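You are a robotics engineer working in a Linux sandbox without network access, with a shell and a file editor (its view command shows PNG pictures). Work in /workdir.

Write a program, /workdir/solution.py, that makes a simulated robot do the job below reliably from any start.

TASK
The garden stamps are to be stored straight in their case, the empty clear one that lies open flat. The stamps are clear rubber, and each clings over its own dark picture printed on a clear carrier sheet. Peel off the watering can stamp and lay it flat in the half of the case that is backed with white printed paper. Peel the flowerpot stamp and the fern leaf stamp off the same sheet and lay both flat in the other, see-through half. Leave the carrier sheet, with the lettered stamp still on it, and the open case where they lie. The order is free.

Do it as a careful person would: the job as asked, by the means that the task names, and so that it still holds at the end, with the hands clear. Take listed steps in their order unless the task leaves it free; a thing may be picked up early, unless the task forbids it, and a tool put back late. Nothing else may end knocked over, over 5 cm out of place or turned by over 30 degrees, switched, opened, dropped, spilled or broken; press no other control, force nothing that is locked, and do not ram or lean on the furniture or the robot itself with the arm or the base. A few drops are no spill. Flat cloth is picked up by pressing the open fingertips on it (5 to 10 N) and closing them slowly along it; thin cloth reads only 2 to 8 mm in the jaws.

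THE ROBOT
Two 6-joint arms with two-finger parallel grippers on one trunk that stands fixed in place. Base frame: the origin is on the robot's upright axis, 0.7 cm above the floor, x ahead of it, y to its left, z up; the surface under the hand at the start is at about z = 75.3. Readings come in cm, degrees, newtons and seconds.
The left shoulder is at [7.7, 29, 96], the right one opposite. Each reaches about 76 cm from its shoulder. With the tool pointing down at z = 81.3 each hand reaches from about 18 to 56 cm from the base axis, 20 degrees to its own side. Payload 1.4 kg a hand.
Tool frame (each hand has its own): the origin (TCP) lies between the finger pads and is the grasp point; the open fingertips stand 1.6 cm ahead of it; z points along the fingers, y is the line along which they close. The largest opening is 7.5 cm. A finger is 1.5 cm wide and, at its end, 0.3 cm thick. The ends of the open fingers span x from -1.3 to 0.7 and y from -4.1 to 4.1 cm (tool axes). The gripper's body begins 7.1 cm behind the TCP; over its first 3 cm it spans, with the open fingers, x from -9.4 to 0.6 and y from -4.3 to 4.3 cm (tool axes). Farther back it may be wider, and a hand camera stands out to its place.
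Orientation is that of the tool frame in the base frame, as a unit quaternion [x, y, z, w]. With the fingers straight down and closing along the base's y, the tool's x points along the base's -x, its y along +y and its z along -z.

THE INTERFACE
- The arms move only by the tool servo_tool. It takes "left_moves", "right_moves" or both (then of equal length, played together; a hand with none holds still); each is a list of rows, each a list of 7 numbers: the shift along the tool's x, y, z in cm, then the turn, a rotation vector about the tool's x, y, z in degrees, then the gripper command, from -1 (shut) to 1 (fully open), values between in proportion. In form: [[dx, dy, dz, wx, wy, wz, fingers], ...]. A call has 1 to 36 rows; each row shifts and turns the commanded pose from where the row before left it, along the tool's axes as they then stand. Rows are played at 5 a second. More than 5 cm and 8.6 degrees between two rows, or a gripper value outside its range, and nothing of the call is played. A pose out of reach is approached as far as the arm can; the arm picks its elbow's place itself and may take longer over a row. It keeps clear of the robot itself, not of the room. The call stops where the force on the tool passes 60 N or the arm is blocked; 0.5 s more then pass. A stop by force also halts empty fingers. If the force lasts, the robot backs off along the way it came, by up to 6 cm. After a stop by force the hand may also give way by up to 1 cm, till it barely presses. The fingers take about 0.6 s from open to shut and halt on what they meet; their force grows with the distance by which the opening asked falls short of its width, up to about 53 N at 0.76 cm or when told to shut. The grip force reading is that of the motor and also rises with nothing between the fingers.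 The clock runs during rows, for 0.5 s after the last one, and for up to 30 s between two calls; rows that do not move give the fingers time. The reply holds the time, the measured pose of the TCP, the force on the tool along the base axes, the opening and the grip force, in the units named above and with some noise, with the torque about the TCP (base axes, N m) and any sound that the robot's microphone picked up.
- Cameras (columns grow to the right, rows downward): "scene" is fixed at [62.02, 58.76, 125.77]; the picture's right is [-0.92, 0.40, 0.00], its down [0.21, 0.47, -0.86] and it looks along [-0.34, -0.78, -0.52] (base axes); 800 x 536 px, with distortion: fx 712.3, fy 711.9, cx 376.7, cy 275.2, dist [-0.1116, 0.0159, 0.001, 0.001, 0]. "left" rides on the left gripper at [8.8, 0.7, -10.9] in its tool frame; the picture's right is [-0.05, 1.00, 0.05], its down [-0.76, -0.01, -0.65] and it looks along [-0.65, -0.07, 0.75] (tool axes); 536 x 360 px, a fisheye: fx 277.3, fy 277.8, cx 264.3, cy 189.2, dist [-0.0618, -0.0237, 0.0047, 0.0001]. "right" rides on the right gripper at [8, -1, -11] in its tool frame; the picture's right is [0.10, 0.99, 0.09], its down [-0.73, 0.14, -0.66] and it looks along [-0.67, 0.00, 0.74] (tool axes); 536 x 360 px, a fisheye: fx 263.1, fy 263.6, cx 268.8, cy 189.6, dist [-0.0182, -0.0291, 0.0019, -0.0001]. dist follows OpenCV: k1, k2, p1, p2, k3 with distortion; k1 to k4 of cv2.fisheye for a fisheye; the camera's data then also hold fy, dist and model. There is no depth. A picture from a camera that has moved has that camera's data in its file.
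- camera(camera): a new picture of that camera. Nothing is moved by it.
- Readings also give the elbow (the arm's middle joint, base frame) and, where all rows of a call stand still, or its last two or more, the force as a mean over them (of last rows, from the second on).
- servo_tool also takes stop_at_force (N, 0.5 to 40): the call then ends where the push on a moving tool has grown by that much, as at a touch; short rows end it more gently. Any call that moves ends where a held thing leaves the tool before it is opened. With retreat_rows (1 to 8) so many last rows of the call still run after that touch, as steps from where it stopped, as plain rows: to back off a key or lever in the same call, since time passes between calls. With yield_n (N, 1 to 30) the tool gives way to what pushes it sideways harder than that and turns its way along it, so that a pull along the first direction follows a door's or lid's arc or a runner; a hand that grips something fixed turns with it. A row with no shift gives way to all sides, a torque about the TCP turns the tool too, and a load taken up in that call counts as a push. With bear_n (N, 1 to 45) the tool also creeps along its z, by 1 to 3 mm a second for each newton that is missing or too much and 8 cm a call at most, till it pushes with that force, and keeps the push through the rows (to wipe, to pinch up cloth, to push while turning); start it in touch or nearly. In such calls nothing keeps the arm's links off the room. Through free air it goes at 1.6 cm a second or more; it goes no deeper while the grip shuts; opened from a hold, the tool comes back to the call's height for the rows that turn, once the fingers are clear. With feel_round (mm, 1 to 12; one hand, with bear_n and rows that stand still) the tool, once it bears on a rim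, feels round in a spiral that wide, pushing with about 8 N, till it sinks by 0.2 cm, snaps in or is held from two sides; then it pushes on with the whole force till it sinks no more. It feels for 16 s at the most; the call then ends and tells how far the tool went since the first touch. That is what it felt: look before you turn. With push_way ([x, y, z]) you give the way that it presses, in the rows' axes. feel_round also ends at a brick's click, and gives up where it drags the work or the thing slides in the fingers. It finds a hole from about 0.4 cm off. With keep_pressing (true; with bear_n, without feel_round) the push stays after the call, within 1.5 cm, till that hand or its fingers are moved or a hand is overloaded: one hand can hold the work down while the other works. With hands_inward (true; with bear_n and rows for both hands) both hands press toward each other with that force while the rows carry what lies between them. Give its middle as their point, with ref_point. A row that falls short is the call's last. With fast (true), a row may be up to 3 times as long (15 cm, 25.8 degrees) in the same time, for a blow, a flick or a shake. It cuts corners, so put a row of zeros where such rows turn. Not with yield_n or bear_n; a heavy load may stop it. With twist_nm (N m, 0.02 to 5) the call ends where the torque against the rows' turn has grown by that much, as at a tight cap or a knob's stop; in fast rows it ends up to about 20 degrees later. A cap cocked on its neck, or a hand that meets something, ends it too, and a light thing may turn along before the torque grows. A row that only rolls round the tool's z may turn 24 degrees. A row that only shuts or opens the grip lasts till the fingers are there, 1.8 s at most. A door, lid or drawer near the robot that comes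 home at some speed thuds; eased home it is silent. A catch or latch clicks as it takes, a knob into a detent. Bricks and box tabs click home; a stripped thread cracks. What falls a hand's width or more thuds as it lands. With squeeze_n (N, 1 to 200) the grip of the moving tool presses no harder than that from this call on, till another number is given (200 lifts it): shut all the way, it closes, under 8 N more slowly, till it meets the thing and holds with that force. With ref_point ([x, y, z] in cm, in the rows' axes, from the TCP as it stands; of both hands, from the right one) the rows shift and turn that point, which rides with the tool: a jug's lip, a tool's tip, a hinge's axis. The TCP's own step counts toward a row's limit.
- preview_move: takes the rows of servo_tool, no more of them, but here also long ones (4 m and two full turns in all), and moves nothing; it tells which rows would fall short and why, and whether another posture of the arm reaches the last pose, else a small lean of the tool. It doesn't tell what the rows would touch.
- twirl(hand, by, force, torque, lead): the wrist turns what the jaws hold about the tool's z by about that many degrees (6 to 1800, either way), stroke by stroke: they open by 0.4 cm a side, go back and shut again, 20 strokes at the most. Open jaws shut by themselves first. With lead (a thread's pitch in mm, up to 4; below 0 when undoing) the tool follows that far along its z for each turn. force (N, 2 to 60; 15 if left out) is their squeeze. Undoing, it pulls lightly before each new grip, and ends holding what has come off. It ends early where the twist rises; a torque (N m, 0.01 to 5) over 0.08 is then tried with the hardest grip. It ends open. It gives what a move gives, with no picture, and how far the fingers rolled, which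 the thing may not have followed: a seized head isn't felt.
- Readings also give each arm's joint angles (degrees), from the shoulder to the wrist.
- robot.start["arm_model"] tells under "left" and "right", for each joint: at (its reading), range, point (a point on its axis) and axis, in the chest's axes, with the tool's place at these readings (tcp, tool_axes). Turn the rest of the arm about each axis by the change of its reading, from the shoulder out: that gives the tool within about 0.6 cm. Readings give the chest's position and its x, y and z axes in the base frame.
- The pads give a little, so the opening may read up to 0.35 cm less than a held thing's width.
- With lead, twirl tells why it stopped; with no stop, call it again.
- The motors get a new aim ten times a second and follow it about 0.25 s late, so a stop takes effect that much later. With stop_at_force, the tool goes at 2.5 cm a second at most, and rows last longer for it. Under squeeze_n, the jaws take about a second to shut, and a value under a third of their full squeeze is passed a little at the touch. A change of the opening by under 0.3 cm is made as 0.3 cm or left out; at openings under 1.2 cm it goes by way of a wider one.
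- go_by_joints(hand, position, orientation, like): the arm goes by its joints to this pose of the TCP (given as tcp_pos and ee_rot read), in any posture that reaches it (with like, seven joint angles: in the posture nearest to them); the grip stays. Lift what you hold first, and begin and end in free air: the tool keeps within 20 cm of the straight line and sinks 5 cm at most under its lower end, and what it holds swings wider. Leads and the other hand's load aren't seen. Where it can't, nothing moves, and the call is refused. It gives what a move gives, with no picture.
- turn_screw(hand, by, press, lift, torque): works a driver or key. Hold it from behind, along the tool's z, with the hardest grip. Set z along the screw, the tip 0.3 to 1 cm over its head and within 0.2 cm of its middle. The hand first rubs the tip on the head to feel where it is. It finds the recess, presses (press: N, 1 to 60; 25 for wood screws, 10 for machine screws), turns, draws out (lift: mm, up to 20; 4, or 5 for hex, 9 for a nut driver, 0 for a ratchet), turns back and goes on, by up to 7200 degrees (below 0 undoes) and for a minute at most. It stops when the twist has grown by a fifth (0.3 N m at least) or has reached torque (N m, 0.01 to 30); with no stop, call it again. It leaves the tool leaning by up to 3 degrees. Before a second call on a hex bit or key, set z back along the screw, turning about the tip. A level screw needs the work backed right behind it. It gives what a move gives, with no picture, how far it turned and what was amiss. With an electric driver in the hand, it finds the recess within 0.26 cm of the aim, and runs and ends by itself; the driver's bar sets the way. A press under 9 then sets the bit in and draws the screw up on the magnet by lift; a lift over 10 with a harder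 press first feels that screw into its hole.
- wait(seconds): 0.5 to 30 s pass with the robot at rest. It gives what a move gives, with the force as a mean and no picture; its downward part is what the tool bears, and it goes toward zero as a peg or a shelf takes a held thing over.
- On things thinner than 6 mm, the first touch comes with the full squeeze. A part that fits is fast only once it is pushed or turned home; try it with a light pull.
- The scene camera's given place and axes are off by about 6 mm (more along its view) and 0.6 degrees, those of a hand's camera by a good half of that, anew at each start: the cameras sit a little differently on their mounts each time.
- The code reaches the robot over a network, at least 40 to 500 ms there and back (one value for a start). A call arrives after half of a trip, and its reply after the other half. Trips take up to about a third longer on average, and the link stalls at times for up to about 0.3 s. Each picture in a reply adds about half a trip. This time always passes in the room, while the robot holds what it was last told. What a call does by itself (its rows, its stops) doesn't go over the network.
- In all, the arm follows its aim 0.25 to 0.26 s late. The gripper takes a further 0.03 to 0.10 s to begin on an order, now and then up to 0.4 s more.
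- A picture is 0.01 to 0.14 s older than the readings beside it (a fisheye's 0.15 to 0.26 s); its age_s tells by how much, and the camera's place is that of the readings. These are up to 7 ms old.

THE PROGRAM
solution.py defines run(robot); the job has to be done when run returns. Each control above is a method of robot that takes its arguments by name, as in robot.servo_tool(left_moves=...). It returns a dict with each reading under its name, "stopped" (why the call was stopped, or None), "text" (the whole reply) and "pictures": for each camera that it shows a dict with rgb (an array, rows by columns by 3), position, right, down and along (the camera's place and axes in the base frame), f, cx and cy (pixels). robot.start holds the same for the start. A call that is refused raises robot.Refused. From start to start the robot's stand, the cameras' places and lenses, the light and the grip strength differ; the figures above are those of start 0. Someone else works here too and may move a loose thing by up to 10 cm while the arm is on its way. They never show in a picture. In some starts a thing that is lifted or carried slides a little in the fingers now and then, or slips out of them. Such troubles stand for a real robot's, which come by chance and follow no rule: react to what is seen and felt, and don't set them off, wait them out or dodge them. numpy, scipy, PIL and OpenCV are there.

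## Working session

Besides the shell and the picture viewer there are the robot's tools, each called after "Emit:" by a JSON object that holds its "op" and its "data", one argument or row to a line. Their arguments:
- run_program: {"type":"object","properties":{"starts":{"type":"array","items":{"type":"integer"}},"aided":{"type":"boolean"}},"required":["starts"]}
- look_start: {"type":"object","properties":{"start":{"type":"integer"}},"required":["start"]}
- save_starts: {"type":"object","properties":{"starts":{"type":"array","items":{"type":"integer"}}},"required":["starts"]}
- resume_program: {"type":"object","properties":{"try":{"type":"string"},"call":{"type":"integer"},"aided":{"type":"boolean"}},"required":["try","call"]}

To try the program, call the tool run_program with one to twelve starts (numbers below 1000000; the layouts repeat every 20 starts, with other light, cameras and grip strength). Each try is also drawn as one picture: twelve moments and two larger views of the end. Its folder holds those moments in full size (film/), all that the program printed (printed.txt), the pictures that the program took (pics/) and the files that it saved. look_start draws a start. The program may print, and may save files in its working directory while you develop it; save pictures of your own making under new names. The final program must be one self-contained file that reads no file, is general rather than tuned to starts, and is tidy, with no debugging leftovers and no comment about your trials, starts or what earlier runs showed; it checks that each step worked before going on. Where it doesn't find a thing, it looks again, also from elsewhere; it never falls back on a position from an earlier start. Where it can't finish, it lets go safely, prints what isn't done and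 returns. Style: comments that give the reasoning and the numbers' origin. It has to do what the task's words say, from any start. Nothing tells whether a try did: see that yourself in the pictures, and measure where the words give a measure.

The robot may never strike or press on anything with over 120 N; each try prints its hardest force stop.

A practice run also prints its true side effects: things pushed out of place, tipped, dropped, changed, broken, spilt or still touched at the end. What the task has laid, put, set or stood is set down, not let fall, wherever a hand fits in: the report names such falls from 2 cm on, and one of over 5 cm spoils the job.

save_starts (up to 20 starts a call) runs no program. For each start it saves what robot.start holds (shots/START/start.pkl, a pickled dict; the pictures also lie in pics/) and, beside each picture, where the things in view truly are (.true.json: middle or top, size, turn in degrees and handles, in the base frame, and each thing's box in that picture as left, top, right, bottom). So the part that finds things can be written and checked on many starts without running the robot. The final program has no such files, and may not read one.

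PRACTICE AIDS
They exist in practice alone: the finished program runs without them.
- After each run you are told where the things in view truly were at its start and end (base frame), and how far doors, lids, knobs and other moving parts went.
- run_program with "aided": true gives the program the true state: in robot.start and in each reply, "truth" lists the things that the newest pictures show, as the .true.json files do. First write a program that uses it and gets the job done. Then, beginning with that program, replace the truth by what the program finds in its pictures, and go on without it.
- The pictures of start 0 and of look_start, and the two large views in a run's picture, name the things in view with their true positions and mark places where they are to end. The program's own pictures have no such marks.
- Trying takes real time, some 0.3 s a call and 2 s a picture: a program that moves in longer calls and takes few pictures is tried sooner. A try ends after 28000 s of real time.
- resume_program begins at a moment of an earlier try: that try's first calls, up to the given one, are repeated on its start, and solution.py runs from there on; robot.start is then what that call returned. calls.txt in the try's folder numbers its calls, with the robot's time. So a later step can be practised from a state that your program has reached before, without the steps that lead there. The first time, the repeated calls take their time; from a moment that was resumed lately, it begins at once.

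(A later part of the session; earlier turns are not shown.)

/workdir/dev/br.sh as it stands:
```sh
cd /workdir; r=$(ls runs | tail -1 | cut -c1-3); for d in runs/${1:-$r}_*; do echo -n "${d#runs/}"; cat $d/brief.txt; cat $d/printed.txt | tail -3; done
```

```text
truly, at the start (base frame, cm): watering can stamp middle [44.5, 0.4, 76.2], turned -5.0 degrees; garden stamp case cover tray top [27.0, 3.9, 76.1], turned -95.0 degrees; flowerpot stamp middle [41.6, -10.2, 76.2], turned -5.0 degrees; garden stamp case base tray top [25.6, -10.9, 76.1], turned -95.0 degrees; fern stamp middle [45.9, -9.2, 76.2], turned -5.0 degrees; garden stamp case lid middle [27.1, 4.5, 76.1], turned to 90.0 degrees (shut 0.0, open 90.0); garden stamp case sleeve middle [27.0, 4.1, 75.9], turned to -0.0 degrees (shut 0.0, open 5.0); garden stamp case middle [25.6, -11.0, 76.2], turned -95.0 degrees; garden stamp case spine middle [26.3, -3.4, 75.9], turned to 90.0 degrees (shut 0.0, open 90.0); watering can stamp sheet middle [44.3, -4.6, 76.0], turned -5.0 degrees; thank-you stamp middle [44.3, -4.0, 76.2], turned -5.0 degrees; cardstock sheet middle [51.6, 19.8, 75.9], its own corners [[43.6, 27.4, 75.9], [41.7, 14.8, 75.9], [59.6, 12.2, 75.9], [61.5, 24.8, 75.9]], 100% lying open; tea stamp case spine middle [59.6, -32.2, 77.2], turned to -0.0 degrees (shut 0.0, open 90.0); desk mat middle [61.5, -6.2, 75.9], turned -95.0 degrees; tea stamp case sleeve middle [59.0, -38.8, 77.9], turned to -0.0 degrees (shut 0.0, open 5.0); tea stamp case lid middle [58.9, -39.3, 77.7], turned to -0.0 degrees (shut 0.0, open 90.0)
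truly, at the end (base frame, cm): watering can stamp middle [25.1, 4.0, 76.3], turned -5.0 degrees; garden stamp case cover tray top [26.8, 4.0, 76.1], turned -96.0 degrees; flowerpot stamp middle [23.6, -10.6, 76.3], turned -6.0 degrees; garden stamp case base tray top [25.3, -10.8, 76.1], turned -96.0 degrees; fern stamp middle [29.1, -11.6, 76.3], turned -8.0 degrees; garden stamp case middle [25.3, -11.0, 76.2], turned -96.0 degrees; cardstock sheet middle [51.6, 19.8, 75.9], its own corners [[43.6, 27.4, 75.9], [41.7, 14.8, 75.9], [59.6, 12.2, 75.9], [61.5, 24.8, 75.9]], 100% lying open; garden stamp case lid middle [26.9, 4.6, 76.1], turned to 90.0 degrees (shut 0.0, open 90.0); garden stamp case sleeve middle [26.8, 4.1, 75.9], turned to -0.0 degrees (shut 0.0, open 5.0); cardstock sheet middle [53.5, 35.2, 75.9], its own corners [[44.9, 42.1, 75.9], [44.1, 29.4, 75.9], [62.2, 28.3, 75.9], [62.9, 41.0, 75.9]], 100% lying open; garden stamp case spine middle [26.1, -3.4, 75.9], turned to 90.0 degrees (shut 0.0, open 90.0); watering can stamp sheet middle [44.5, -4.1, 76.1], turned -6.0 degrees; thank-you stamp middle [44.5, -3.5, 76.2], turned -6.0 degrees; tea stamp case spine middle [59.6, -32.2, 77.2], turned to -0.0 degrees (shut 0.0, open 90.0); tea stamp case sleeve middle [59.0, -38.8, 77.9], turned to -0.0 degrees (shut 0.0, open 5.0); tea stamp case lid middle [58.9, -39.3, 77.7], turned to -0.0 degrees (shut 0.0, open 90.0)
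truly, parts that move: garden stamp case lid turns from 0 (shut) to 90 (open) degrees: 90 at the start, 90 to 90 on the way, 90 at the end; garden stamp case sleeve turns from 0 (shut) to 5 (open) degrees: -0 at the start, -0 to -0 on the way, -0 at the end; garden stamp case spine turns from 0 (shut) to 90 (open) degrees: 90 at the start, 90 to 90 on the way, 90 at the end; tea stamp case spine turns from 0 (shut) to 90 (open) degrees: -0 at the start, -0 to -0 on the way, -0 at the end; tea stamp case sleeve turns from 0 (shut) to 5 (open) degrees: -0 at the start, -0 to -0 on the way, -0 at the end; tea stamp case lid turns from 0 (shut) to 90 (open) degrees: -0 at the start, -0 to -0 on the way, -0 at the end; butterfly stamp case spine turns from 0 (shut) to 90 (open) degrees: 0 at the start, 0 to 0 on the way, 0 at the end; leaf stamp case spine turns from 0 (shut) to 90 (open) degrees: 0 at the start, 0 to 0 on the way, 0 at the end

start 48: the program ran to its end; ended at 450 s after 234 calls; force stops 0; side effects: none; picture: runs/022_start48/film.png
truly, at the start (base frame, cm): watering can stamp middle [44.1, 6.1, 75.8], turned 1.0 degrees; garden stamp case cover tray top [26.4, 7.7, 75.8], turned -89.0 degrees; flowerpot stamp middle [42.3, -4.8, 75.8], turned 1.0 degrees; garden stamp case base tray top [26.6, -7.2, 75.8], turned -89.0 degrees; fern stamp middle [46.6, -3.3, 75.8], turned 1.0 degrees; garden stamp case lid middle [26.4, 8.4, 75.7], turned to 90.0 degrees (shut 0.0, open 90.0); garden stamp case sleeve middle [26.4, 7.9, 75.5], turned to -0.0 degrees (shut 0.0, open 5.0); garden stamp case middle [26.6, -7.3, 75.8], turned -89.0 degrees; garden stamp case spine middle [26.5, 0.3, 75.6], turned to 90.0 degrees (shut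 0.0, open 90.0); thank-you stamp middle [44.5, 1.7, 75.8], turned 1.0 degrees; watering can stamp sheet middle [44.5, 1.1, 75.7], turned 1.0 degrees; cardstock sheet middle [49.1, 26.1, 75.5], its own corners [[40.4, 32.8, 75.5], [39.9, 20.2, 75.5], [57.9, 19.4, 75.5], [58.4, 32.1, 75.5]], 100% lying open; desk mat middle [61.8, 1.3, 75.6], turned -89.0 degrees; tea stamp case spine middle [62.6, -24.7, 76.8], turned to -0.0 degrees (shut 0.0, open 90.0); tea stamp case sleeve middle [62.7, -31.4, 77.5], turned to -0.0 degrees (shut 0.0, open 5.0); cardstock sheet middle [49.5, 41.6, 75.5], its own corners [[40.1, 47.6, 75.5], [40.7, 34.9, 75.5], [58.8, 35.7, 75.5], [58.2, 48.4, 75.5]], 100% lying open
truly, at the end (base frame, cm): watering can stamp middle [25.3, 7.9, 75.9], turned 0.0 degrees; garden stamp case cover tray top [26.4, 7.7, 75.8], turned -89.0 degrees; flowerpot stamp middle [24.4, -7.7, 75.9], turned -1.0 degrees; garden stamp case base tray top [26.5, -7.2, 75.8], turned -89.0 degrees; fern stamp middle [30.1, -8.0, 75.9], turned -1.0 degrees; cardstock sheet middle [49.1, 26.1, 75.5], its own corners [[40.4, 32.8, 75.5], [39.9, 20.2, 75.5], [57.9, 19.4, 75.5], [58.4, 32.1, 75.5]], 100% lying open; garden stamp case lid middle [26.3, 8.3, 75.7], turned to 90.0 degrees (shut 0.0, open 90.0); garden stamp case middle [26.5, -7.3, 75.8], turned -89.0 degrees; garden stamp case sleeve middle [26.4, 7.8, 75.5], turned to -0.0 degrees (shut 0.0, open 5.0); cardstock sheet middle [49.5, 41.6, 75.5], its own corners [[40.1, 47.6, 75.5], [40.7, 34.9, 75.5], [58.8, 35.7, 75.5], [58.2, 48.4, 75.5]], 100% lying open; garden stamp case spine middle [26.4, 0.3, 75.6], turned to 90.0 degrees (shut 0.0, open 90.0); thank-you stamp middle [44.2, 1.4, 75.9], turned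 1.0 degrees; grid paper pad middle [55.0, -45.8, 75.9], turned -89.0 degrees; watering can stamp sheet middle [44.2, 0.8, 75.7], turned 1.0 degrees; tea stamp case sleeve middle [62.7, -31.4, 77.5], turned to -0.0 degrees (shut 0.0, open 5.0); tea stamp case lid middle [62.7, -31.9, 77.3], turned to -0.0 degrees (shut 0.0, open 90.0)
truly, parts that move: garden stamp case lid turns from 0 (shut) to 90 (open) degrees: 90 at the start, 90 to 90 on the way, 90 at the end; garden stamp case sleeve turns from 0 (shut) to 5 (open) degrees: -0 at the start, -0 to -0 on the way, -0 at the end; garden stamp case spine turns from 0 (shut) to 90 (open) degrees: 90 at the start, 90 to 90 on the way, 90 at the end; tea stamp case spine turns from 0 (shut) to 90 (open) degrees: -0 at the start, -0 to -0 on the way, -0 at the end; tea stamp case sleeve turns from 0 (shut) to 5 (open) degrees: -0 at the start, -0 to -0 on the way, -0 at the end; butterfly stamp case spine turns from 0 (shut) to 90 (open) degrees: 0 at the start, 0 to 0 on the way, 0 at the end; tea stamp case lid turns from 0 (shut) to 90 (open) degrees: -0 at the start, -0 to -0 on the way, -0 at the end; snowflake stamp case spine turns from 0 (shut) to 90 (open) degrees: 0 at the start, 0 to 0 on the way, 0 at the end
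```

```bash
cd /workdir; sh dev/br.sh 022
```

```text
022_start20
0 fern: cal0.06 | r28 n10 x0.02 w5.54@23 s5 w3.27@34 bare z4.6-6.5 C@65 0.67(3.0,-7.8,-0) DONE sh0.0,-0.1,0.1 
65 pot: | r16 n8 x-0.22 w3.04@86 s2 bare z3.9-5.1 C@120 0.78(-2.2,-8.0,-0) DONE sh0.0,-0.2,0.1 
120 can: cal0.04 | l14 n19 x-0.09 w3.37@153 s3 bare z4.7-6.5 C@186 0.61(-1.9,7.5,-0) DONE sh0.0,-0.2,0.1 
END t0 z0.1-0.4 t0 z0.1-0.4 t0 z0.1-0.4 case -0.2,0.9,0.0 
 022_start21
0 fern: case0.46 case0.58 case0.41 cal0.09 | r16 n10 x0.01 w5.5@30 s7 w3.43@42 bare z5.1-7.0 C@72 0.62(3.9,-6.8,-0) DONE sh0.4,1.2,0.1 
72 pot: case0.44 case0.56 case0.41 | r14 n12 x-0.09 w3.0@104 s2 bare z3.3-4.6 C@137 0.73(-2.4,-8.1,-0) DONE sh0.5,1.2,0.1 
137 can: case0.44 case0.56 case0.39 cal0.05 | l14 n11 x0.03 w3.36@169 s3 bare z4.4-6.3 C@201 0.72(-1.8,7.5,-0) DONE sh0.5,1.1,0.1 
END t0 z0.1-0.4 t0 z0.1-0.4 t0 z0.1-0.4 case -0.4,-1.5,0.0 
 022_start24
0 fern: cal0.06 | r42 n12 x0.02 w5.22@26 s2 w3.51@33 bare z0.0-0.3 C@68 0.38(12.2,-7.9,-0) C@70 0.23(-4.8,-3.1,-0) S@72 0.55(2.0,-4.4,-0) case0.48 C@76 0.19(4.5,-2.9,168) C@78 0.21(-3.8,-4.6,180) | r38 n32 x-0.04 w4.64@124 s4 w3.6@130 bare z0.0-0.3 case0.57 C@168 0.23(11.7,-7.9,126) C@170 0.24(2.8,-7.7,6) S@172 0.79(-4.3,3.6,180) | r30 n11 x0.02 w3.42@199 s0 w3.42@200 C@236 0.37(11.6,-8.1,-0) C@238 0.23(-3.2,-8.2,6) S@240 0.69(-4.8,3.4,180) | r28 n26 x-0.12 w3.54@280 s0 w3.51@281 C@315 0.31(12.5,-2.0,-174) C@317 0.22(-1.7,-5.0,-0) S@319 0.67(-6.0,-3.3,180) case0.53 C@321 0.27(11.4,-13.2,6) C@323 0.21(12.7,-12.4,72) C@325 0.20(5.9,-15.6,78) | r16 n10 x-0.03 w3.42@351 s0 w3.36@352 C@387 0.26(7.4,-15.4,78) C@389 0.25(6.5,-7.2,162) S@391 0.62(-6.5,3.2,-6) case0.48 C@395 0.23(5.1,-5.6,6) C@397 0.23(0.4,-15.1,-54) | r24 n20 x0.10 w3.51@431 s0 w3.42@432 C@466 0.23(12.3,-5.2,-162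) C@468 0.25(0.0,-10.9,-174) S@470 0.49(-7.0,1.0,6) case0.47 C@474 0.30(12.8,-7.9,-12) C@476 0.22(-0.1,-5.2,-6) 
476 pot: | r20 n8 x-0.17 w3.02@499 s3 bare z4.5-5.8 C@532 0.73(-2.2,-8.0,-0) DONE sh-3.6,-2.0,0.0 
532 can: cal0.07 | l20 n10 x-0.02 w3.28@556 s3 bare z3.0-7.2 C@592 0.59(-2.1,8.0,-0) DONE sh-3.6,-1.7,0.0 
END t0 z0.0-0.3 t0 z0.0-0.3 t0 z0.0-0.3 case -4.5,-1.9,0.0 
 Not done: the fern leaf stamp, because it has left its print and is nowhere to be seen.
022_start27
0 fern: cal0.05 | r14 n12 x-0.00 w5.52@25 s4 w3.27@35 bare z3.4-5.5 C@65 0.77(3.4,-8.0,-0) DONE sh0.0,0.1,0.0 
65 pot: | r14 n11 x-0.09 w3.0@89 s3 bare z3.4-4.8 C@122 0.78(-2.2,-7.7,-0) DONE sh0.0,0.1,0.0 
122 can: | r14 n11 x-0.01 w3.33@146 s5 bare z3.4-5.7 C@182 0.56(-0.8,7.2,6) DONE sh0.0,0.0,0.0 
END t0 z0.0-0.3 t0 z0.0-0.3 t0 z0.0-0.3 case 0.0,-0.2,0.0 
 022_start29
0 fern: cal0.06 | l34 n11 x-0.07 w5.51@24 s6 w3.3@36 bare z4.2-6.2 C@69 0.73(3.2,-7.4,6) DONE sh-0.8,1.1,0.0 
69 pot: | l22 n10 x0.03 w3.03@92 s3 bare z4.8-6.1 C@128 0.74(-2.8,-7.4,-0) DONE sh-0.9,1.2,0.0 
128 can: | l14 n12 x-0.08 w3.33@153 s3 bare z5.0-6.9 C@189 0.75(-1.7,7.5,-0) DONE sh-0.8,0.7,0.0 
END t0 z0.1-0.4 t0 z0.1-0.4 t0 z0.1-0.4 case -0.2,0.1,0.0 
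 022_start30
0 fern: cal0.05 | l34 n13 x-0.09 w5.5@26 s4 w3.55@36 bare z5.0-7.0 C@69 0.71(3.4,-6.0,-0) DONE sh0.0,-0.1,0.0 
69 pot: cal0.10 cal0.09 cal0.19 | r26 n13 x0.21 w3.0@101 s3 bare z4.5-5.9 C@136 0.78(-2.7,-7.8,-6) DONE sh0.0,0.0,0.0 
136 can: | l14 n10 x0.17 w3.35@159 s3 bare z5.0-6.9 C@193 0.68(-1.8,8.8,-0) DONE sh0.0,0.1,0.0 
END t0 z0.1-0.4 t0 z0.1-0.4 t0 z0.1-0.4 case 0.1,-1.3,0.0 
 022_start32
0 fern: cal0.05 | r24 n12 x0.02 w5.51@25 s4 w3.33@34 bare z4.3-6.2 C@65 0.78(3.2,-7.8,-0) DONE sh0.0,0.2,0.1 
65 pot: | r14 n11 x0.02 w3.02@89 s1 bare z4.6-6.0 C@120 0.77(-2.3,-7.9,-6) DONE sh-0.2,0.1,0.1 
120 can: cal0.06 | l20 n11 x-0.02 w3.33@145 s3 bare z3.7-6.0 C@176 0.69(-0.2,7.9,-0) DONE sh-0.2,0.2,0.1 
END t0 z0.1-0.4 t0 z0.1-0.4 t0 z0.1-0.4 case 0.0,0.1,0.0 
 022_start34
0 fern: cal0.08 | r20 n11 x0.04 w5.52@24 s5 w3.42@35 bare z4.5-6.4 C@67 0.75(3.2,-8.0,-0) DONE sh-0.1,0.0,0.0 
67 pot: | r14 n12 x-0.20 w3.03@92 s3 bare z3.7-4.9 C@125 0.83(-1.9,-7.7,-0) DONE sh-0.1,-0.1,0.0 
125 can: cal0.06 | l14 n11 x-0.10 w3.33@150 s3 bare z4.5-6.4 C@185 0.63(-1.6,7.7,-0) DONE sh-0.1,0.0,0.0 
END t0 z0.1-0.3 t0 z0.1-0.3 t0 z0.1-0.3 case -0.4,-0.1,0.0 
 022_start35
0 fern: cal0.10 cal0.10 cal0.07 | r14 n12 x0.10 w5.52@30 s7 w3.32@43 bare z3.3-5.3 C@73 0.73(3.5,-7.7,6) DONE sh0.1,0.9,0.0 
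73 pot: | r14 n11 x-0.01 w3.0@97 s3 bare z3.4-4.8 C@128 0.72(-2.6,-7.9,-0) DONE sh0.2,0.9,0.0 
128 can: cal0.11 cal0.12 cal0.10 | l14 n11 x-0.20 w3.32@158 s3 bare z4.2-6.1 LEFT@164:lay_down C@196 0.41(-5.0,10.7,-84) C@198 0.53(2.7,8.8,180) DONE sh0.2,1.0,0.0 
END t0 z0.0-0.3 t0 z0.0-0.3 t0 z0.0-0.3 case -0.1,-0.1,0.0 
 022_start38
0 fern: case0.45 case0.46 cal0.05 | r14 n19 x0.12 w5.53@41 s6 w3.36@52 COVERED z0.0-0.3 S@72 0.74(2.0,-4.4,-0) | r16 n10 x0.02 w5.53@91 s5 w3.44@101 COVERED z0.0-0.3 S@121 0.76(2.0,-4.4,-0) | r14 n11 x0.01 w3.31@147 s0 w3.31@148 COVERED z0.0-0.3 S@167 0.72(2.0,-4.4,-0) | r14 n10 x-0.06 w5.53@188 s4 w3.38@197 COVERED z0.0-0.3 S@213 0.72(2.0,-4.4,-0) | r14 n11 x0.06 w5.53@235 s5 w3.36@246 COVERED z0.0-0.3 S@263 0.73(2.0,-4.4,-0) | r18 n12 x0.09 w3.34@288 s0 w3.34@289 COVERED z0.0-0.3 S@309 0.77(2.0,-4.4,-0) | r16 n20 x-0.00 w5.51@340 s5 w3.34@350 COVERED z0.0-0.3 S@368 0.72(2.0,-4.4,-0) 
368 pot: case0.42 case0.49 | r14 n12 x0.06 w3.02@400 s2 bare z3.3-4.7 C@433 0.72(-2.5,-7.8,-0) DONE sh1.5,4.3,0.0 
433 can: case0.44 case0.46 cal0.04 | l14 n12 x-0.04 w3.34@466 s9 bare z4.5-6.4 C@504 0.65(-1.5,8.2,-0) DONE sh1.6,4.2,0.0 
END t0 z0.0-0.3 t0 z0.1-0.4 t0 z0.1-0.3 case 0.0,0.0,0.0 
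 Not done: the fern leaf stamp, because it does not stay in the fingers.
022_start45
0 fern: cal0.05 | r14 n12 x0.05 w5.52@25 s6 w3.4@38 bare z3.6-5.5 C@67 0.79(3.8,-7.9,-0) DONE sh0.1,0.5,0.1 
67 pot: | r14 n11 x-0.07 w3.02@91 s2 bare z3.6-5.0 case0.54 LEFT@104:touch_down C@125 0.71(-2.2,-7.5,-0) DONE sh0.1,0.5,0.1 
125 can: cal0.06 | l14 n11 x-0.09 w3.35@150 s3 COVERED z0.2-0.7 S@172 0.75(-0.9,5.0,-0) | l14 n11 x0.17 w3.35@193 s3 bare z3.2-5.0 C@227 0.62(-2.5,7.2,-0) DONE sh0.2,0.5,0.1 
END t0 z0.1-0.4 t0 z0.1-0.4 t0 z0.1-0.4 case -0.3,0.0,0.0 
 022_start48
0 fern: fit0.46 fit0.52 fit0.55 case0.46 case0.43 cal0.09 | r14 n30 x-0.07 w5.51@50 s9 w3.43@65 bare z3.3-5.4 C@96 0.76(3.6,-8.4,-0) DONE sh-0.2,-0.2,0.0 
96 pot: fit0.50 fit0.43 fit0.52 case0.47 case0.44 | r14 n13 x0.04 w3.03@129 s2 bare z3.6-5.0 case0.56 C@164 0.79(-2.2,-7.9,-0) DONE sh-0.3,-0.3,0.0 
164 can: fit0.51 fit0.44 fit0.51 case0.46 case0.45 cal0.06 | l14 n12 x0.06 w3.33@197 s2 bare z3.3-5.3 C@231 0.66(-2.0,7.9,-0) DONE sh-0.3,-0.3,0.0 
END t0 z0.1-0.4 t0 z0.1-0.4 t0 z0.1-0.4 case -0.1,0.0,0.0 
 
```

```bash
cd /workdir && awk '$1>=36 && $1<=66' runs/022_start38/say.txt | cut -c1-190; echo; awk '$1>=88 && $1<=104' runs/022_start38/say.txt | cut -c1-190
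```

```text
36 r stand_on 51.08,-7.00,76.85 a8.4,13.9,0.1 e1.0,0.6,2.1 F-0,-0,6 w6.59,0 fern(1.9,-4.4) y0 t0 z0.0-0.3 sh0.0,0.0,0.0
37 r pinch 51.09,-6.99,76.85 a8.5,13.8,0.3 e1.0,0.6,2.1 F-2,-2,5 w6.02,2 fern(2.0,-4.3) y0 t0 z0.0-0.3 sh0.0,0.0,0.0
38 r pinch 51.08,-7.00,76.86 a8.4,13.8,0.2 e1.0,0.6,2.2 F-5,-3,5 w5.66,2 fern(1.9,-4.4) y0 t0 z0.0-0.3 sh0.0,0.2,0.0
39 r pinch 51.07,-6.99,76.86 a8.4,13.8,0.1 e1.0,0.6,2.2 F-6,-3,5 w5.53,14 fern(2.0,-4.3) y0 t0 z0.0-0.3 sh0.0,0.2,0.0
40 r pinch 51.07,-6.99,76.86 a8.4,13.8,0.1 e1.0,0.6,2.2 F-6,-3,4 w5.53,14 fern(2.0,-4.3) y0 t0 z0.0-0.3 sh0.0,0.2,0.0
41 r pinch 51.07,-6.99,76.86 a8.4,13.8,0.1 e1.0,0.6,2.2 F-6,-4,4 w5.53,15 fern(2.0,-4.3) y0 t0 z0.0-0.3 sh0.0,0.2,0.0
42 r work_loose 51.02,-6.91,76.83 a8.4,13.7,0.7 e1.0,0.1,2.1 F-7,-4,5 w5.53,15 fern(2.0,-4.3) y0 t0 z0.0-0.3 sh0.0,0.2,0.0
43 r work_loose 51.00,-6.84,76.86 a8.4,13.6,0.7 e1.0,-0.2,2.1 F3,1,6 w5.53,14 fern(2.0,-4.3) y0 t0 z0.0-0.3 sh0.0,0.2,0.0
44 r work_loose 51.03,-6.87,76.82 a8.3,13.7,0.8 e1.0,-0.5,2.0 F5,1,7 w5.53,14 fern(2.0,-4.3) y0 t0 z0.0-0.3 sh0.0,0.2,0.0
45 r work_loose 50.99,-6.79,76.84 a8.3,13.7,1.1 e0.9,-0.8,1.9 F-6,-4,5 w5.53,15 fern(2.0,-4.3) y0 t0 z0.0-0.3 sh0.0,0.2,0.0
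46 r work_loose 51.01,-6.70,76.91 a8.3,13.5,1.8 e0.9,-1.0,1.9 F-4,-3,5 w5.49,14 fern(2.0,-4.4) y0 t0 z0.0-0.3 sh0.0,0.3,0.0
47 r work_loose 51.14,-6.10,77.06 a8.2,13.7,3.5 e0.0,0.0,0.0 F2,1,-1 w4.67,0 fern(2.1,-4.4) y0 t0 z0.0-0.3 sh0.1,1.6,0.0 stopped in row 1 (right hand): the held thing left the tool; the comm
48 r work_loose 51.18,-6.33,76.98 a8.2,14.1,2.3 e1.2,1.3,2.3 F5,2,7 w4.67,0 fern(2.1,-4.4) y0 t0 z0.0-0.3 sh0.1,1.6,0.0
49 r pinch 51.17,-6.35,76.98 a8.2,14.1,2.3 e1.2,1.2,2.3 F2,1,7 w4.46,5 fern(2.0,-4.4) y0 t0 z0.0-0.3 sh0.2,1.5,0.0
50 r pinch 51.21,-6.45,77.01 a8.2,14.1,1.9 e1.2,1.1,2.3 F1,1,6 w4.12,4 fern(2.1,-4.4) y0 t0 z0.0-0.3 sh0.1,1.6,0.0
51 r pinch 51.22,-6.52,77.03 a8.3,14.2,1.7 e1.2,1.1,2.4 F3,0,6 w3.76,4 fern(2.1,-4.5) y0 t0 z0.0-0.3 sh0.1,1.7,0.0
52 r pinch 51.26,-6.60,77.01 a8.2,14.3,1.6 e1.3,1.0,2.3 F2,1,6 w3.36,0 fern(2.1,-4.5) y0 t0 z0.0-0.3 sh0.1,1.8,0.0
53 r lift 50.70,-6.74,80.80 a8.5,13.1,0.5 e-0.3,0.2,-0.7 F-1,-0,-2 w3.36,0 fern(2.0,-4.4) y0 t0 z0.0-0.3 sh0.1,1.8,0.0
55 r touch_down 50.88,-6.81,80.47 a8.4,13.5,0.2 e-0.3,0.2,-0.4 F2,2,-1 w3.36,0 fern(2.0,-4.4) y0 t0 z0.0-0.3 sh0.1,1.8,0.0
56 r touch_down 51.07,-6.86,80.03 a8.7,13.9,0.4 e-0.2,0.2,-0.3 F6,3,0 w3.36,0 fern(2.0,-4.4) y0 t0 z0.0-0.3 sh0.1,1.8,0.0
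57 r touch_down 50.99,-6.94,79.29 a8.7,13.7,0.3 e-0.3,0.2,-0.4 F-2,-1,0 w3.36,0 fern(2.0,-4.4) y0 t0 z0.0-0.3 sh0.1,1.8,0.0
58 r touch_down 50.92,-7.08,78.50 a8.7,13.7,0.1 e-0.4,0.0,-0.6 F7,3,0 w3.36,0 fern(2.0,-4.4) y0 t0 z0.0-0.3 sh0.1,1.8,0.0
59 r touch_down 51.11,-6.94,78.48 a8.7,14.2,0.1 e-0.2,0.0,-0.2 F3,1,1 w3.36,0 fern(2.0,-4.4) y0 t0 z0.0-0.3 sh0.1,1.8,0.0
60 r touch_down 51.20,-6.91,78.25 a8.7,14.4,0.2 e-0.1,0.0,-0.1 F4,1,-0 w3.36,0 fern(2.0,-4.4) y0 t0 z0.0-0.3 sh0.1,1.8,0.0
61 r touch_down 51.08,-6.89,78.02 a8.4,14.4,-0.1 e-0.1,0.1,0.1 F7,4,0 w3.36,0 fern(2.0,-4.4) y0 t0 z0.0-0.3 sh0.1,1.8,0.0
62 r touch_down 51.13,-6.81,77.82 a8.5,14.6,-0.1 e-0.0,0.2,0.3 F2,1,1 w3.36,0 fern(2.0,-4.4) y0 t0 z0.0-0.3 sh0.1,1.8,0.0
63 r touch_down 50.94,-6.87,77.35 a8.5,14.1,-0.2 e-0.1,0.1,0.2 F-6,-4,0 w3.36,0 fern(2.0,-4.4) y0 t0 z0.0-0.3 sh0.1,1.8,0.0
64 r touch_down 51.09,-6.81,77.19 a8.5,14.5,-0.1 e0.0,0.2,0.5 F6,3,2 w3.36,0 fern(2.0,-4.4) y0 t0 z0.0-0.3 sh0.1,1.8,0.0
65 r touch_down 51.07,-6.82,77.16 a8.5,14.4,-0.1 e-0.0,0.2,0.9 F-3,-2,3 w3.36,0 fern(2.0,-4.4) y0 t0 z0.0-0.3 sh0.1,1.8,0.0
66 r touch_down 51.10,-6.84,77.10 a8.5,14.4,-0.1 e0.0,0.2,1.2 F4,2,5 w3.36,0 fern(2.0,-4.4) y0 t0 z0.0-0.3 sh0.1,1.8,0.0

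88 r pinch 50.96,-5.24,76.75 a6.7,16.6,0.5 e1.2,0.6,2.0 F1,0,5 w5.79,1 fern(2.0,-4.4) y0 t0 z0.0-0.3 sh0.1,2.0,0.0
89 r pinch 50.96,-5.23,76.75 a6.7,16.4,0.7 e1.1,0.7,2.0 F-0,-0,5 w5.53,13 fern(2.1,-4.4) y0 t0 z0.0-0.3 sh0.1,2.2,0.0
90 r pinch 50.96,-5.23,76.75 a6.7,16.4,0.7 e1.1,0.7,2.0 F1,-0,5 w5.53,13 fern(2.1,-4.4) y0 t0 z0.0-0.3 sh0.1,2.2,0.0
91 r pinch 50.96,-5.23,76.75 a6.7,16.4,0.7 e1.1,0.7,2.0 F1,0,6 w5.53,13 fern(2.1,-4.4) y0 t0 z0.0-0.3 sh0.1,2.2,0.0
92 r work_loose 50.97,-5.30,76.72 a6.7,16.5,0.4 e1.4,1.3,2.3 F1,-0,7 w5.53,13 fern(2.1,-4.4) y0 t0 z0.0-0.3 sh0.1,2.2,0.0
93 r work_loose 50.99,-5.33,76.72 a6.9,16.5,0.2 e1.4,1.6,2.4 F-4,-2,7 w5.53,13 fern(2.1,-4.4) y0 t0 z0.0-0.3 sh0.1,2.2,0.0
94 r work_loose 51.00,-5.40,76.70 a6.8,16.6,0.2 e1.5,1.8,2.4 F2,2,8 w5.53,13 fern(2.1,-4.4) y0 t0 z0.0-0.3 sh0.1,2.2,0.0
95 r work_loose 51.08,-5.54,76.76 a6.9,17.1,-0.8 e1.6,2.0,2.5 F1,2,7 w5.43,7 fern(2.1,-4.4) y0 t0 z0.0-0.3 sh0.1,2.2,0.0
96 r work_loose 51.17,-5.30,76.98 a7.3,17.5,-1.1 e0.0,0.0,0.0 F2,1,0 w4.79,0 fern(2.1,-4.4) y0 t0 z0.0-0.3 sh0.2,2.1,0.0 stopped in row 1 (right hand): the held thing left the tool; the comm
97 r work_loose 50.96,-5.42,76.84 a6.9,17.0,-0.8 e1.3,0.5,2.4 F2,3,6 w4.79,0 fern(2.1,-4.4) y1 t0 z0.0-0.3 sh0.2,2.1,0.0
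98 r pinch 50.93,-5.40,76.87 a6.9,16.9,-0.8 e1.3,0.5,2.4 F-2,-1,6 w4.52,3 fern(2.1,-4.4) y0 t0 z0.0-0.3 sh0.2,2.1,0.0
99 r pinch 50.90,-5.39,76.92 a7.0,16.7,-0.6 e1.2,0.5,2.5 F-6,-2,6 w4.14,2 fern(2.1,-4.4) y1 t0 z0.0-0.3 sh0.2,2.1,0.0
100 r pinch 50.87,-5.36,76.94 a7.1,16.8,-0.4 e1.2,0.6,2.5 F3,2,7 w3.78,2 fern(2.0,-4.4) y0 t0 z0.0-0.3 sh0.2,2.0,0.0
101 r pinch 50.89,-5.28,76.94 a7.1,16.9,-0.2 e1.2,0.7,2.5 F4,3,7 w3.44,2 fern(2.1,-4.5) y0 t0 z0.0-0.3 sh0.2,2.0,0.0
102 r lift 50.78,-5.66,80.79 a6.7,15.4,-0.8 e-0.2,-0.3,-0.7 F8,6,0 w3.38,0 fern(2.0,-4.4) y0 t0 z0.0-0.3 sh0.2,2.0,0.0
104 r touch_down 50.96,-5.50,80.56 a6.6,15.7,-0.4 e-0.1,-0.3,-0.3 F8,5,1 w3.38,0 fern(2.0,-4.4) y0 t0 z0.0-0.3 sh0.2,2.0,0.0
```

```bash
cd /workdir && awk '$1>=22 && $1<=36' runs/022_start24/say.txt | cut -c1-190; echo; awk '$1>=22 && $1<=37' runs/022_start27/say.txt | cut -c1-190; echo;  awk '$1>=157 && $1<=168' runs/022_start35/say.txt | cut -c1-250
```

```text
22 r pinch 64.21,1.67,78.59 a5.4,42.1,0.4 e3.1,1.8,5.0 F-4,-3,5 w5.8,1 fern(2.1,-4.3) y0 t0 z0.0-0.3 sh0.0,0.0,0.0
23 r pinch 64.19,1.72,78.60 a5.6,41.9,0.5 e3.1,1.9,5.0 F-5,-3,4 w5.34,3 fern(2.0,-4.4) y0 t0 z0.0-0.3 sh0.0,0.0,0.0
24 r pinch 64.19,1.73,78.58 a5.6,42.2,0.4 e3.1,1.9,5.0 F1,2,6 w5.25,10 fern(2.0,-4.4) y0 t0 z0.0-0.3 sh0.0,0.0,0.0
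25 r pinch 64.19,1.73,78.58 a5.6,42.2,0.4 e3.1,1.9,5.0 F2,2,5 w5.22,10 fern(2.0,-4.4) y0 t0 z0.0-0.3 sh0.0,0.0,0.0
26 r pinch 64.19,1.73,78.58 a5.6,42.2,0.4 e3.1,1.9,5.0 F2,2,4 w5.22,9 fern(2.0,-4.4) y0 t0 z0.0-0.3 sh0.0,0.0,0.0
27 r work_loose 64.26,1.77,78.62 a5.4,42.0,1.2 e3.1,1.2,5.0 F-2,-1,6 w5.19,8 fern(2.0,-4.4) y0 t0 z0.0-0.3 sh0.0,0.0,0.0
28 r work_loose 65.00,1.99,79.32 a4.5,43.7,2.7 e0.0,0.0,0.0 F-0,-1,-0 w4.49,0 fern(2.0,-4.4) y0 t0 z0.0-0.3 sh-0.1,0.0,0.0 stopped in row 1 (right hand): the held thing left the tool; the co
29 r work_loose 65.02,1.90,79.29 a4.6,43.5,2.8 e0.0,0.0,0.0 F-0,-0,-0 w4.49,0 fern(2.0,-4.4) y0 t0 z0.0-0.3 sh-0.1,0.0,0.0 stopped in row 1 (right hand): the held thing left the tool; the co
30 r work_loose 64.43,1.90,78.66 a5.4,42.4,1.5 e3.4,2.0,5.3 F2,1,5 w4.35,1 fern(2.1,-4.3) y0 t0 z0.0-0.3 sh-0.3,-0.2,0.0
31 r pinch 64.50,1.87,78.73 a5.2,42.6,1.4 e3.5,1.9,5.3 F-5,-3,5 w4.09,2 fern(2.1,-4.3) y0 t0 z0.0-0.3 sh-0.3,-0.2,0.0
32 r pinch 64.55,1.92,78.71 a5.4,42.6,1.5 e3.6,2.0,5.3 F5,3,5 w3.8,2 fern(2.1,-4.3) y0 t0 z0.0-0.3 sh-0.4,-0.2,0.0
33 r pinch 64.55,1.90,78.72 a5.2,42.7,1.3 e3.6,2.0,5.3 F9,5,4 w3.51,0 fern(2.1,-4.3) y0 t0 z0.0-0.3 sh-0.4,-0.2,0.0
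34 r lift 64.36,1.33,82.86 a5.2,41.5,0.1 e0.1,-0.2,-0.6 F-1,-1,-1 w3.51,0 fern(2.1,-4.4) y0 t0 z0.0-0.3 sh-1.7,-0.9,0.0
36 r lay_down 48.92,-4.87,83.02 a7.1,25.6,-0.5 e0.2,0.0,-0.4 F5,2,-0 w3.51,0 fern(2.1,-4.4) y0 t0 z0.0-0.3 sh-1.7,-0.9,0.0

22 r pinch 52.42,-12.83,77.09 a3.2,14.0,0.3 e1.3,0.5,2.1 F-3,-1,5 w5.67,2 fern(2.0,-4.4) y0 t0 z0.0-0.3 sh0.0,0.0,0.0
23 r pinch 52.42,-12.80,77.09 a3.2,14.1,0.4 e1.3,0.5,2.1 F-0,0,5 w5.52,14 fern(2.0,-4.3) y0 t0 z0.0-0.3 sh0.0,-0.1,0.0
24 r pinch 52.42,-12.80,77.09 a3.2,14.1,0.4 e1.3,0.5,2.1 F1,0,6 w5.52,15 fern(2.0,-4.3) y0 t0 z0.0-0.3 sh0.0,-0.1,0.0
25 r pinch 52.42,-12.80,77.09 a3.2,14.1,0.4 e1.3,0.5,2.1 F-0,0,5 w5.52,14 fern(2.0,-4.3) y0 t0 z0.0-0.3 sh0.0,-0.1,0.0
26 r work_loose 52.39,-12.72,77.08 a3.3,14.0,0.8 e1.2,-0.0,2.0 F-5,-3,6 w5.52,14 fern(2.0,-4.3) y0 t0 z0.0-0.3 sh0.0,-0.1,0.0
27 r work_loose 52.38,-12.66,77.08 a3.1,14.0,0.9 e1.1,-0.3,2.0 F-3,-2,6 w5.52,15 fern(2.0,-4.3) y0 t0 z0.0-0.3 sh0.0,-0.1,0.0
28 r work_loose 52.41,-12.63,77.12 a3.3,14.0,1.2 e1.1,-0.6,2.0 F4,1,6 w5.52,14 fern(2.0,-4.3) y0 t0 z0.0-0.3 sh0.0,-0.1,0.0
29 r work_loose 52.35,-12.63,77.14 a3.2,13.7,2.0 e1.0,-0.9,1.9 F-5,-3,4 w4.74,1 fern(2.1,-4.7) y0 t1 z0.1-1.6 sh0.0,0.1,0.0
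30 r work_loose 52.50,-12.76,77.22 a3.2,14.0,1.4 e0.0,0.0,0.0 F1,-0,-0 w4.74,1 fern(2.1,-4.6) y0 t0 z0.1-1.6 sh0.0,0.1,0.0 stopped in row 4 (right hand): the held thing left the tool; the co
31 r work_loose 52.33,-12.82,77.06 a3.3,13.7,0.6 e1.2,0.5,2.1 F-3,-1,6 w4.71,0 fern(2.0,-4.7) y0 t0 z0.0-1.5 sh0.0,0.1,0.0
32 r pinch 52.32,-12.85,77.08 a3.3,13.7,0.4 e1.2,0.5,2.1 F-2,0,6 w4.2,2 fern(2.0,-4.7) y0 t1 z0.1-1.8 sh0.0,0.1,0.0
33 r pinch 52.31,-12.86,77.06 a3.3,13.7,0.4 e1.2,0.4,2.1 F-5,-2,6 w3.87,3 fern(2.0,-4.7) y0 t1 z0.1-2.0 sh0.0,0.1,0.0
34 r pinch 52.32,-12.88,77.07 a3.3,13.7,0.4 e1.2,0.4,2.1 F-4,-1,6 w3.63,1 fern(2.0,-4.7) y0 t1 z0.2-2.1 sh0.0,0.1,0.0
35 r pinch 52.32,-12.85,77.07 a3.3,13.7,0.6 e1.2,0.4,2.1 F-4,-2,6 w3.27,2 fern(2.0,-4.7) y0 t1 z0.2-2.2 sh0.0,0.1,0.0
36 r lift 52.07,-13.03,80.54 a2.9,12.5,-0.5 e-0.4,-0.2,-1.0 F2,0,-2 w3.27,1 fern(1.7,-4.9) y0 t3 z3.4-5.5 sh0.0,0.1,0.0

157 l pinch 44.41,-0.35,76.51 a8.8,13.3,0.3 e1.2,-1.2,2.1 F-1,0,5 w3.32,31 can(-0.2,5.0) y0 t0 z0.0-0.3 sh0.2,0.9,0.0
158 l pinch 44.41,-0.35,76.51 a8.8,13.3,0.3 e1.2,-1.2,2.1 F-2,1,4 w3.32,31 can(-0.2,5.0) y0 t0 z0.0-0.3 sh0.2,0.9,0.0
159 l work_loose 44.32,-0.50,76.58 a8.8,19.2,-0.2 e1.6,-1.5,2.3 F4,-1,7 w3.32,31 can(-0.2,5.0) y0 t0 z0.0-0.4 sh0.2,0.9,0.0
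160 l work_loose 44.44,-0.29,76.55 a9.0,14.3,0.6 e1.4,-1.2,2.2 F-4,3,6 w3.3,28 can(-0.2,5.0) y0 t0 z0.0-0.4 sh0.2,0.9,0.0
161 l work_loose 44.49,-0.67,76.81 a8.7,20.9,-0.6 e0.0,0.0,0.0 F1,1,0 w2.52,3 can(-0.1,5.0) y-1 t8 z-0.2-1.5 sh0.2,1.0,0.0 stopped in row 5 (left hand): the held thing left the tool; the commanded pose is now the measured one
162 l lift 44.65,-0.51,81.17 a9.2,14.5,0.2 e-0.1,-0.0,0.1 F-4,4,-0 w2.52,3 can(-0.0,5.0) y-1 t8 z4.2-6.1 sh0.2,1.0,0.0
164 l lay_down 37.76,-0.32,80.46 a6.8,12.9,1.1 e0.0,0.0,0.0 F-0,1,-1 w2.46,0 can(-3.3,6.3) y-2 t0 z0.0-0.3 sh0.2,1.0,0.0 stopped in row 5 (left hand): the held thing left the tool; the commanded pose is now the measured one
165 l lay_down 27.84,-0.86,80.89 a4.1,13.9,0.3 e0.1,-0.1,-0.2 F3,-3,-0 w2.46,0 can(-3.3,6.3) y-2 t0 z0.0-0.3 sh0.2,1.0,0.0
167 l lay_down 25.31,-2.11,79.19 a9.8,14.5,-0.8 e0.2,-0.3,0.6 F1,1,1 w2.46,0 can(-3.3,6.3) y-2 t0 z0.0-0.3 sh0.2,1.0,0.0
168 l touch_down 25.17,-1.87,78.56 a9.9,14.5,-0.7 e0.2,-0.3,0.5 F0,-0,2 w2.46,0 can(-3.3,6.3) y-2 t0 z0.0-0.3 sh0.2,1.0,0.0
```

```bash
cd /workdir && cat dev/x2.py dev/x3.py; cat runs/020_*/brief.txt | cut -c1-150 | head -70
```

```text
def rel(name='fern'):
    t, sh = TRUTH[NM[name]], TRUTH[NM['sheet']]
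    c = turn([0, 0, -sh['yaw']]) @ (np.array(t['centre']) - sh['centre'])
    return level([c[0], c[1], 0], (t['yaw'] - sh['yaw'] + 90) % 180 - 90)
def zr(name='fern'):
    z0 = FIRST[NM['sheet']]['centre'][2]; return np.array(TRUTH[NM[name]]['foot_top_z']) - z0
def note(h, foot):
    word(f"[{angles_of(h.read[:3,:3])[2]-angles_of(foot[:3,:3])[2]:.1f}d {h.read[2,3]-foot[2,3]:.1f}z {zr()[0]:.1f}-{zr()[1]:.1f} w{h.width:.1f}]".replace('0.', '.'))
def close_to(h, opening, S):
    for step in np.linspace(h.opening, opening, int((h.opening - opening) / 0.32) + 1)[1:]: h.set_fingers(step, squeeze_n=S)
def roll(sign, S, P, final=3.3):
    def trial(job, h):
        foot = h.read; heading = turn([0, 0, yaw_of(foot)]); close_to(h, 4.65, S); h.set_fingers(4.65); word(f'w{h.width}')
        for M in (30, 45, 60, 75, 90, 110, 130):
            if not h.resisted: break
            h.send(h.arm.straining(foot, (0, 0, -P), heading @ [sign * M, 0, 0]), pace=0.25, swing=1); note(h, foot)
        h.send(h.arm.straining(foot, (0, 0, -6)), pace=0.4, swing=1.5); word('back'); note(h, foot)
        close_to(h, final, S); note(h, foot)
    trial.__name__ = f'roll{sign},S{S},P{P}'; return trial
def lift(S, final=3.3):
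    def trial(job, h):
        foot = h.read; close_to(h, 4.65, S); h.set_fingers(4.65); word(f'w{h.width}')
        for z in np.arange(0, 2.6, .5):
            if not h.resisted or h.read[2, 3] > foot[2, 3] + 1.2: break
            h.send(raised(foot, z), pace=0.25); note(h, foot)
        h.send(h.arm.straining(foot, (0, 0, -6)), pace=0.4, swing=1.5); word('back'); note(h, foot)
        close_to(h, final, S); note(h, foot)
    trial.__name__ = f'lift,S{S}'; return trial
def harness(robot, plans):
    job = Job(robot); st = STAMPS[0]; _begin(job, st)
    job.look_over_desk(); h = job.choose_hand(st); job.survey_sheet(h, st)
    x = FIRST[NM['fern']]['centre'][0]
    for trial in plans(x):
        p = rel() if norm(rel()[:2, 3] - st.home) > .15 else pose([*st.home, 0])
        word('\n', NCALL[0], trial.__name__, fmt(p[:2, 3]))
        if p[1, 3] > -4: p = pose([0, -.3, 0]) @ p
        target, width, before = job.hover(h, st, lambda: job.sheet @ p, job.sight_sheet, True)
        job.stand_on(h, target, .15, PRESS)
        trial(job, h)
        if h.resisted: word('STUCK'); job.let_go(h); continue
        h.go(raised(target, HOVER), pace=0.6, rest=2); job.sight_sheet(h)
        held = zr()[0] > 1; word('OK' if held else 'LOST', state('fern').split()[0], state('fern').split()[-1])
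        if held:
            target = job.plan_grip(h, st, job.sheet @ pose([2.05, -5, 0]), True)[0]
            h.go(raised(target, 3)); h.touch_down(target); job.let_go(h); job.sight_sheet(h)
        target = job.plan_grip(h, st, job.sheet @ rel(), True)[0]
        h.opening = .6; h.go(raised(target, 3), rest=3); h.touch_down(raised(target, .3))
        h.send(h.arm.straining(h.read, (0, 0, -8)), pace=0.3, rest=3); h.go(raised(target, HOVER), pace=0.8)
def _run(robot):
    T = [roll(-1, 12, 6), roll(1, 12, 6), lift(4), roll(-1, 30, 10), roll(1, 30, 10), roll(-1, 6, 6)]
    harness(robot, lambda x: T if x < 50 else T[1:] + T[:1] if x < 62 else T[3:] + T[:3])

0 fern: cal0.06 
 6 roll-1,S30,P10 2.0,-4.4 | r42 n31 x0.14 w5.5 [-.4d -.2z .1-.4 w5.5] [-.5d -.2z .1-.4 w5.5] [-.7d -.2z .1-.4 w5.5] [-.9d -.3z .1-.4 w5.5] [-1.0d -.3
 84 roll1,S30,P10 3.1,-4.9 | r44 n11 x-0.01 w5.47 [.4d -.2z .0-.3 w5.4] [.6d -.2z .0-.3 w5.4] [1.1d -.2z .0-.4 w5.4] [1.4d -.1z .0-.4 w5.3] LEFT@109:t
 126 roll-1,S6,P6 3.0,-4.9 | r42 n12 x-0.17 w5.74 [-.2d .0z .1-.4 w5.5] [-.6d -.0z .1-.4 w5.5] [-1.0d -.0z .1-.4 w5.5] [-1.7d .0z .1-.9 w5.4] LEFT@152
 184 roll-1,S12,P6 2.6,-5.0 | r38 n11 x-0.03 w5.14 [-.4d -.0z .0-.4 w5.1] back [-.0d .0z .0-.4 w5.1] [-.1d .0z .0-.4 w5.1] STUCK LEFT@211:let_go open 
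 213 roll1,S12,P6 1.6,-5.2 | r36 n11 x-0.02 LEFT@231:close_to w4.49 back [.1d -.1z .2-1.8 w4.5] LEFT@237:close_to [.4d .2z .3-2.2 w3.3] OK fern(1.3,-5
 264 lift,S4 0.9,-5.3 | r30 n10 x-0.12 w6.07 [-.2d .2z .2-1.8 w4.5] back [.1d .0z .2-1.8 w4.5] [.0d -.0z .2-1.8 w4.5] STUCK LEFT@290:let_go open z3.4-
END t4 z3.4-4.0 t0 z0.1-0.4 t0 z0.1-0.4 case 0.0,0.0,0.0 
 
0 fern: cal0.05 
 6 roll-1,S12,P6 2.0,-4.4 | r14 n12 x-0.02 w5.5 [-.2d -.0z .1-.4 w5.5] [-.2d -.0z .1-.4 w5.5] [-.4d -.0z .1-.4 w5.5] [-.5d .0z .1-.4 w5.5] [-.9d .0z .
 64 roll1,S12,P6 1.5,-5.8 | r14 n11 x-0.07 w5.5 [.1d .0z .1-.4 w5.5] [.2d .0z .1-.4 w5.5] [.6d .0z .1-.4 w5.5] [.8d -.0z .1-.4 w5.5] [.9d -.0z .1-.4 w
 125 lift,S4 2.1,-4.7 | r14 n11 x-0.09 w5.86 [.6d .0z .1-.4 w5.8] [.6d .0z .1-.4 w5.8] [.1d .1z .1-.4 w5.5] LEFT@149:trial [-.0d .4z .1-.4 w4.5] back 
 167 roll-1,S30,P10 2.0,-4.8 | r14 n11 x-0.08 w5.47 [.3d -.1z .1-.4 w5.5] [.3d -.1z .1-.4 w5.5] [.2d -.1z .1-.4 w5.5] [.1d -.1z .1-.4 w5.5] [-.0d -.1z
 205 roll1,S30,P10 2.0,-4.8 | r14 n21 x0.01 w4.64 back [.2d -.0z .2-1.7 w4.6] [.2d -.0z .3-2.3 w3.3] OK fern(1.8,-5.0) sh-0.9,-1.4,0.1 open z5.0-5.8 
 268 roll-1,S6,P6 1.4,-5.5 | r14 n12 x0.15 LEFT@288:close_to w4.61 back [.2d -.0z .1-1.7 w4.6] [.1d -.1z .3-2.3 w3.1] OK fern(0.9,-5.9) sh-1.0,-1.4,0.
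END t0 z0.1-0.4 t0 z0.1-0.4 t0 z0.1-0.4 case 0.0,0.0,0.0 
 
0 fern: cal0.06 
 6 roll1,S12,P6 2.0,-4.4 | r28 n12 x-0.04 w5.5 [.4d -.0z .0-.3 w5.5] [.6d -.0z .0-.3 w5.5] [.6d -.0z .0-.3 w5.5] [.8d -.0z .0-.3 w5.5] [1.7d .0z .1-1.
 66 lift,S4 2.0,-4.4 | r26 n10 x-0.32 w4.52 back [.3d .0z .0-.3 w4.5] LEFT@90:close_to [.3d .2z .0-.3 w3.2] LOST fern(1.3,-4.3) sh-0.3,0.1,0.0 
 102 roll-1,S30,P10 1.2,-4.3 | r24 n40 x-0.40 w4.66 back [-.1d .0z .0-.3 w4.7] [-.1d .2z .0-.3 w3.4] LOST fern(1.3,-4.3) sh-0.4,0.1,0.0 
 168 roll1,S30,P10 1.3,-4.3 | r24 n10 x-0.33 w4.72 back [-.0d .1z .0-.3 w4.7] [-.0d .2z .0-.3 w3.3] LOST fern(1.3,-4.3) sh-0.4,0.1,0.0 
 205 roll-1,S6,P6 1.3,-4.3 | r24 n10 x-0.32 w4.59 back [.3d .1z .0-.3 w4.6] [-.0d .1z .0-.3 w3.4] LOST fern(1.3,-4.3) sh-0.5,0.1,0.0 
 243 roll-1,S12,P6 1.3,-4.3 | r24 n30 x-0.16 w5.49 [-.1d .0z .0-.3 w5.5] LEFT@284:trial [-.8d .3z .0-.3 w4.8] back [-.9d .1z .0-.3 w4.8] [-.2d .2z .0-
END t1 z0.0-0.3 t0 z0.0-0.3 t0 z0.0-0.3 case 0.0,0.0,0.0 
 
```

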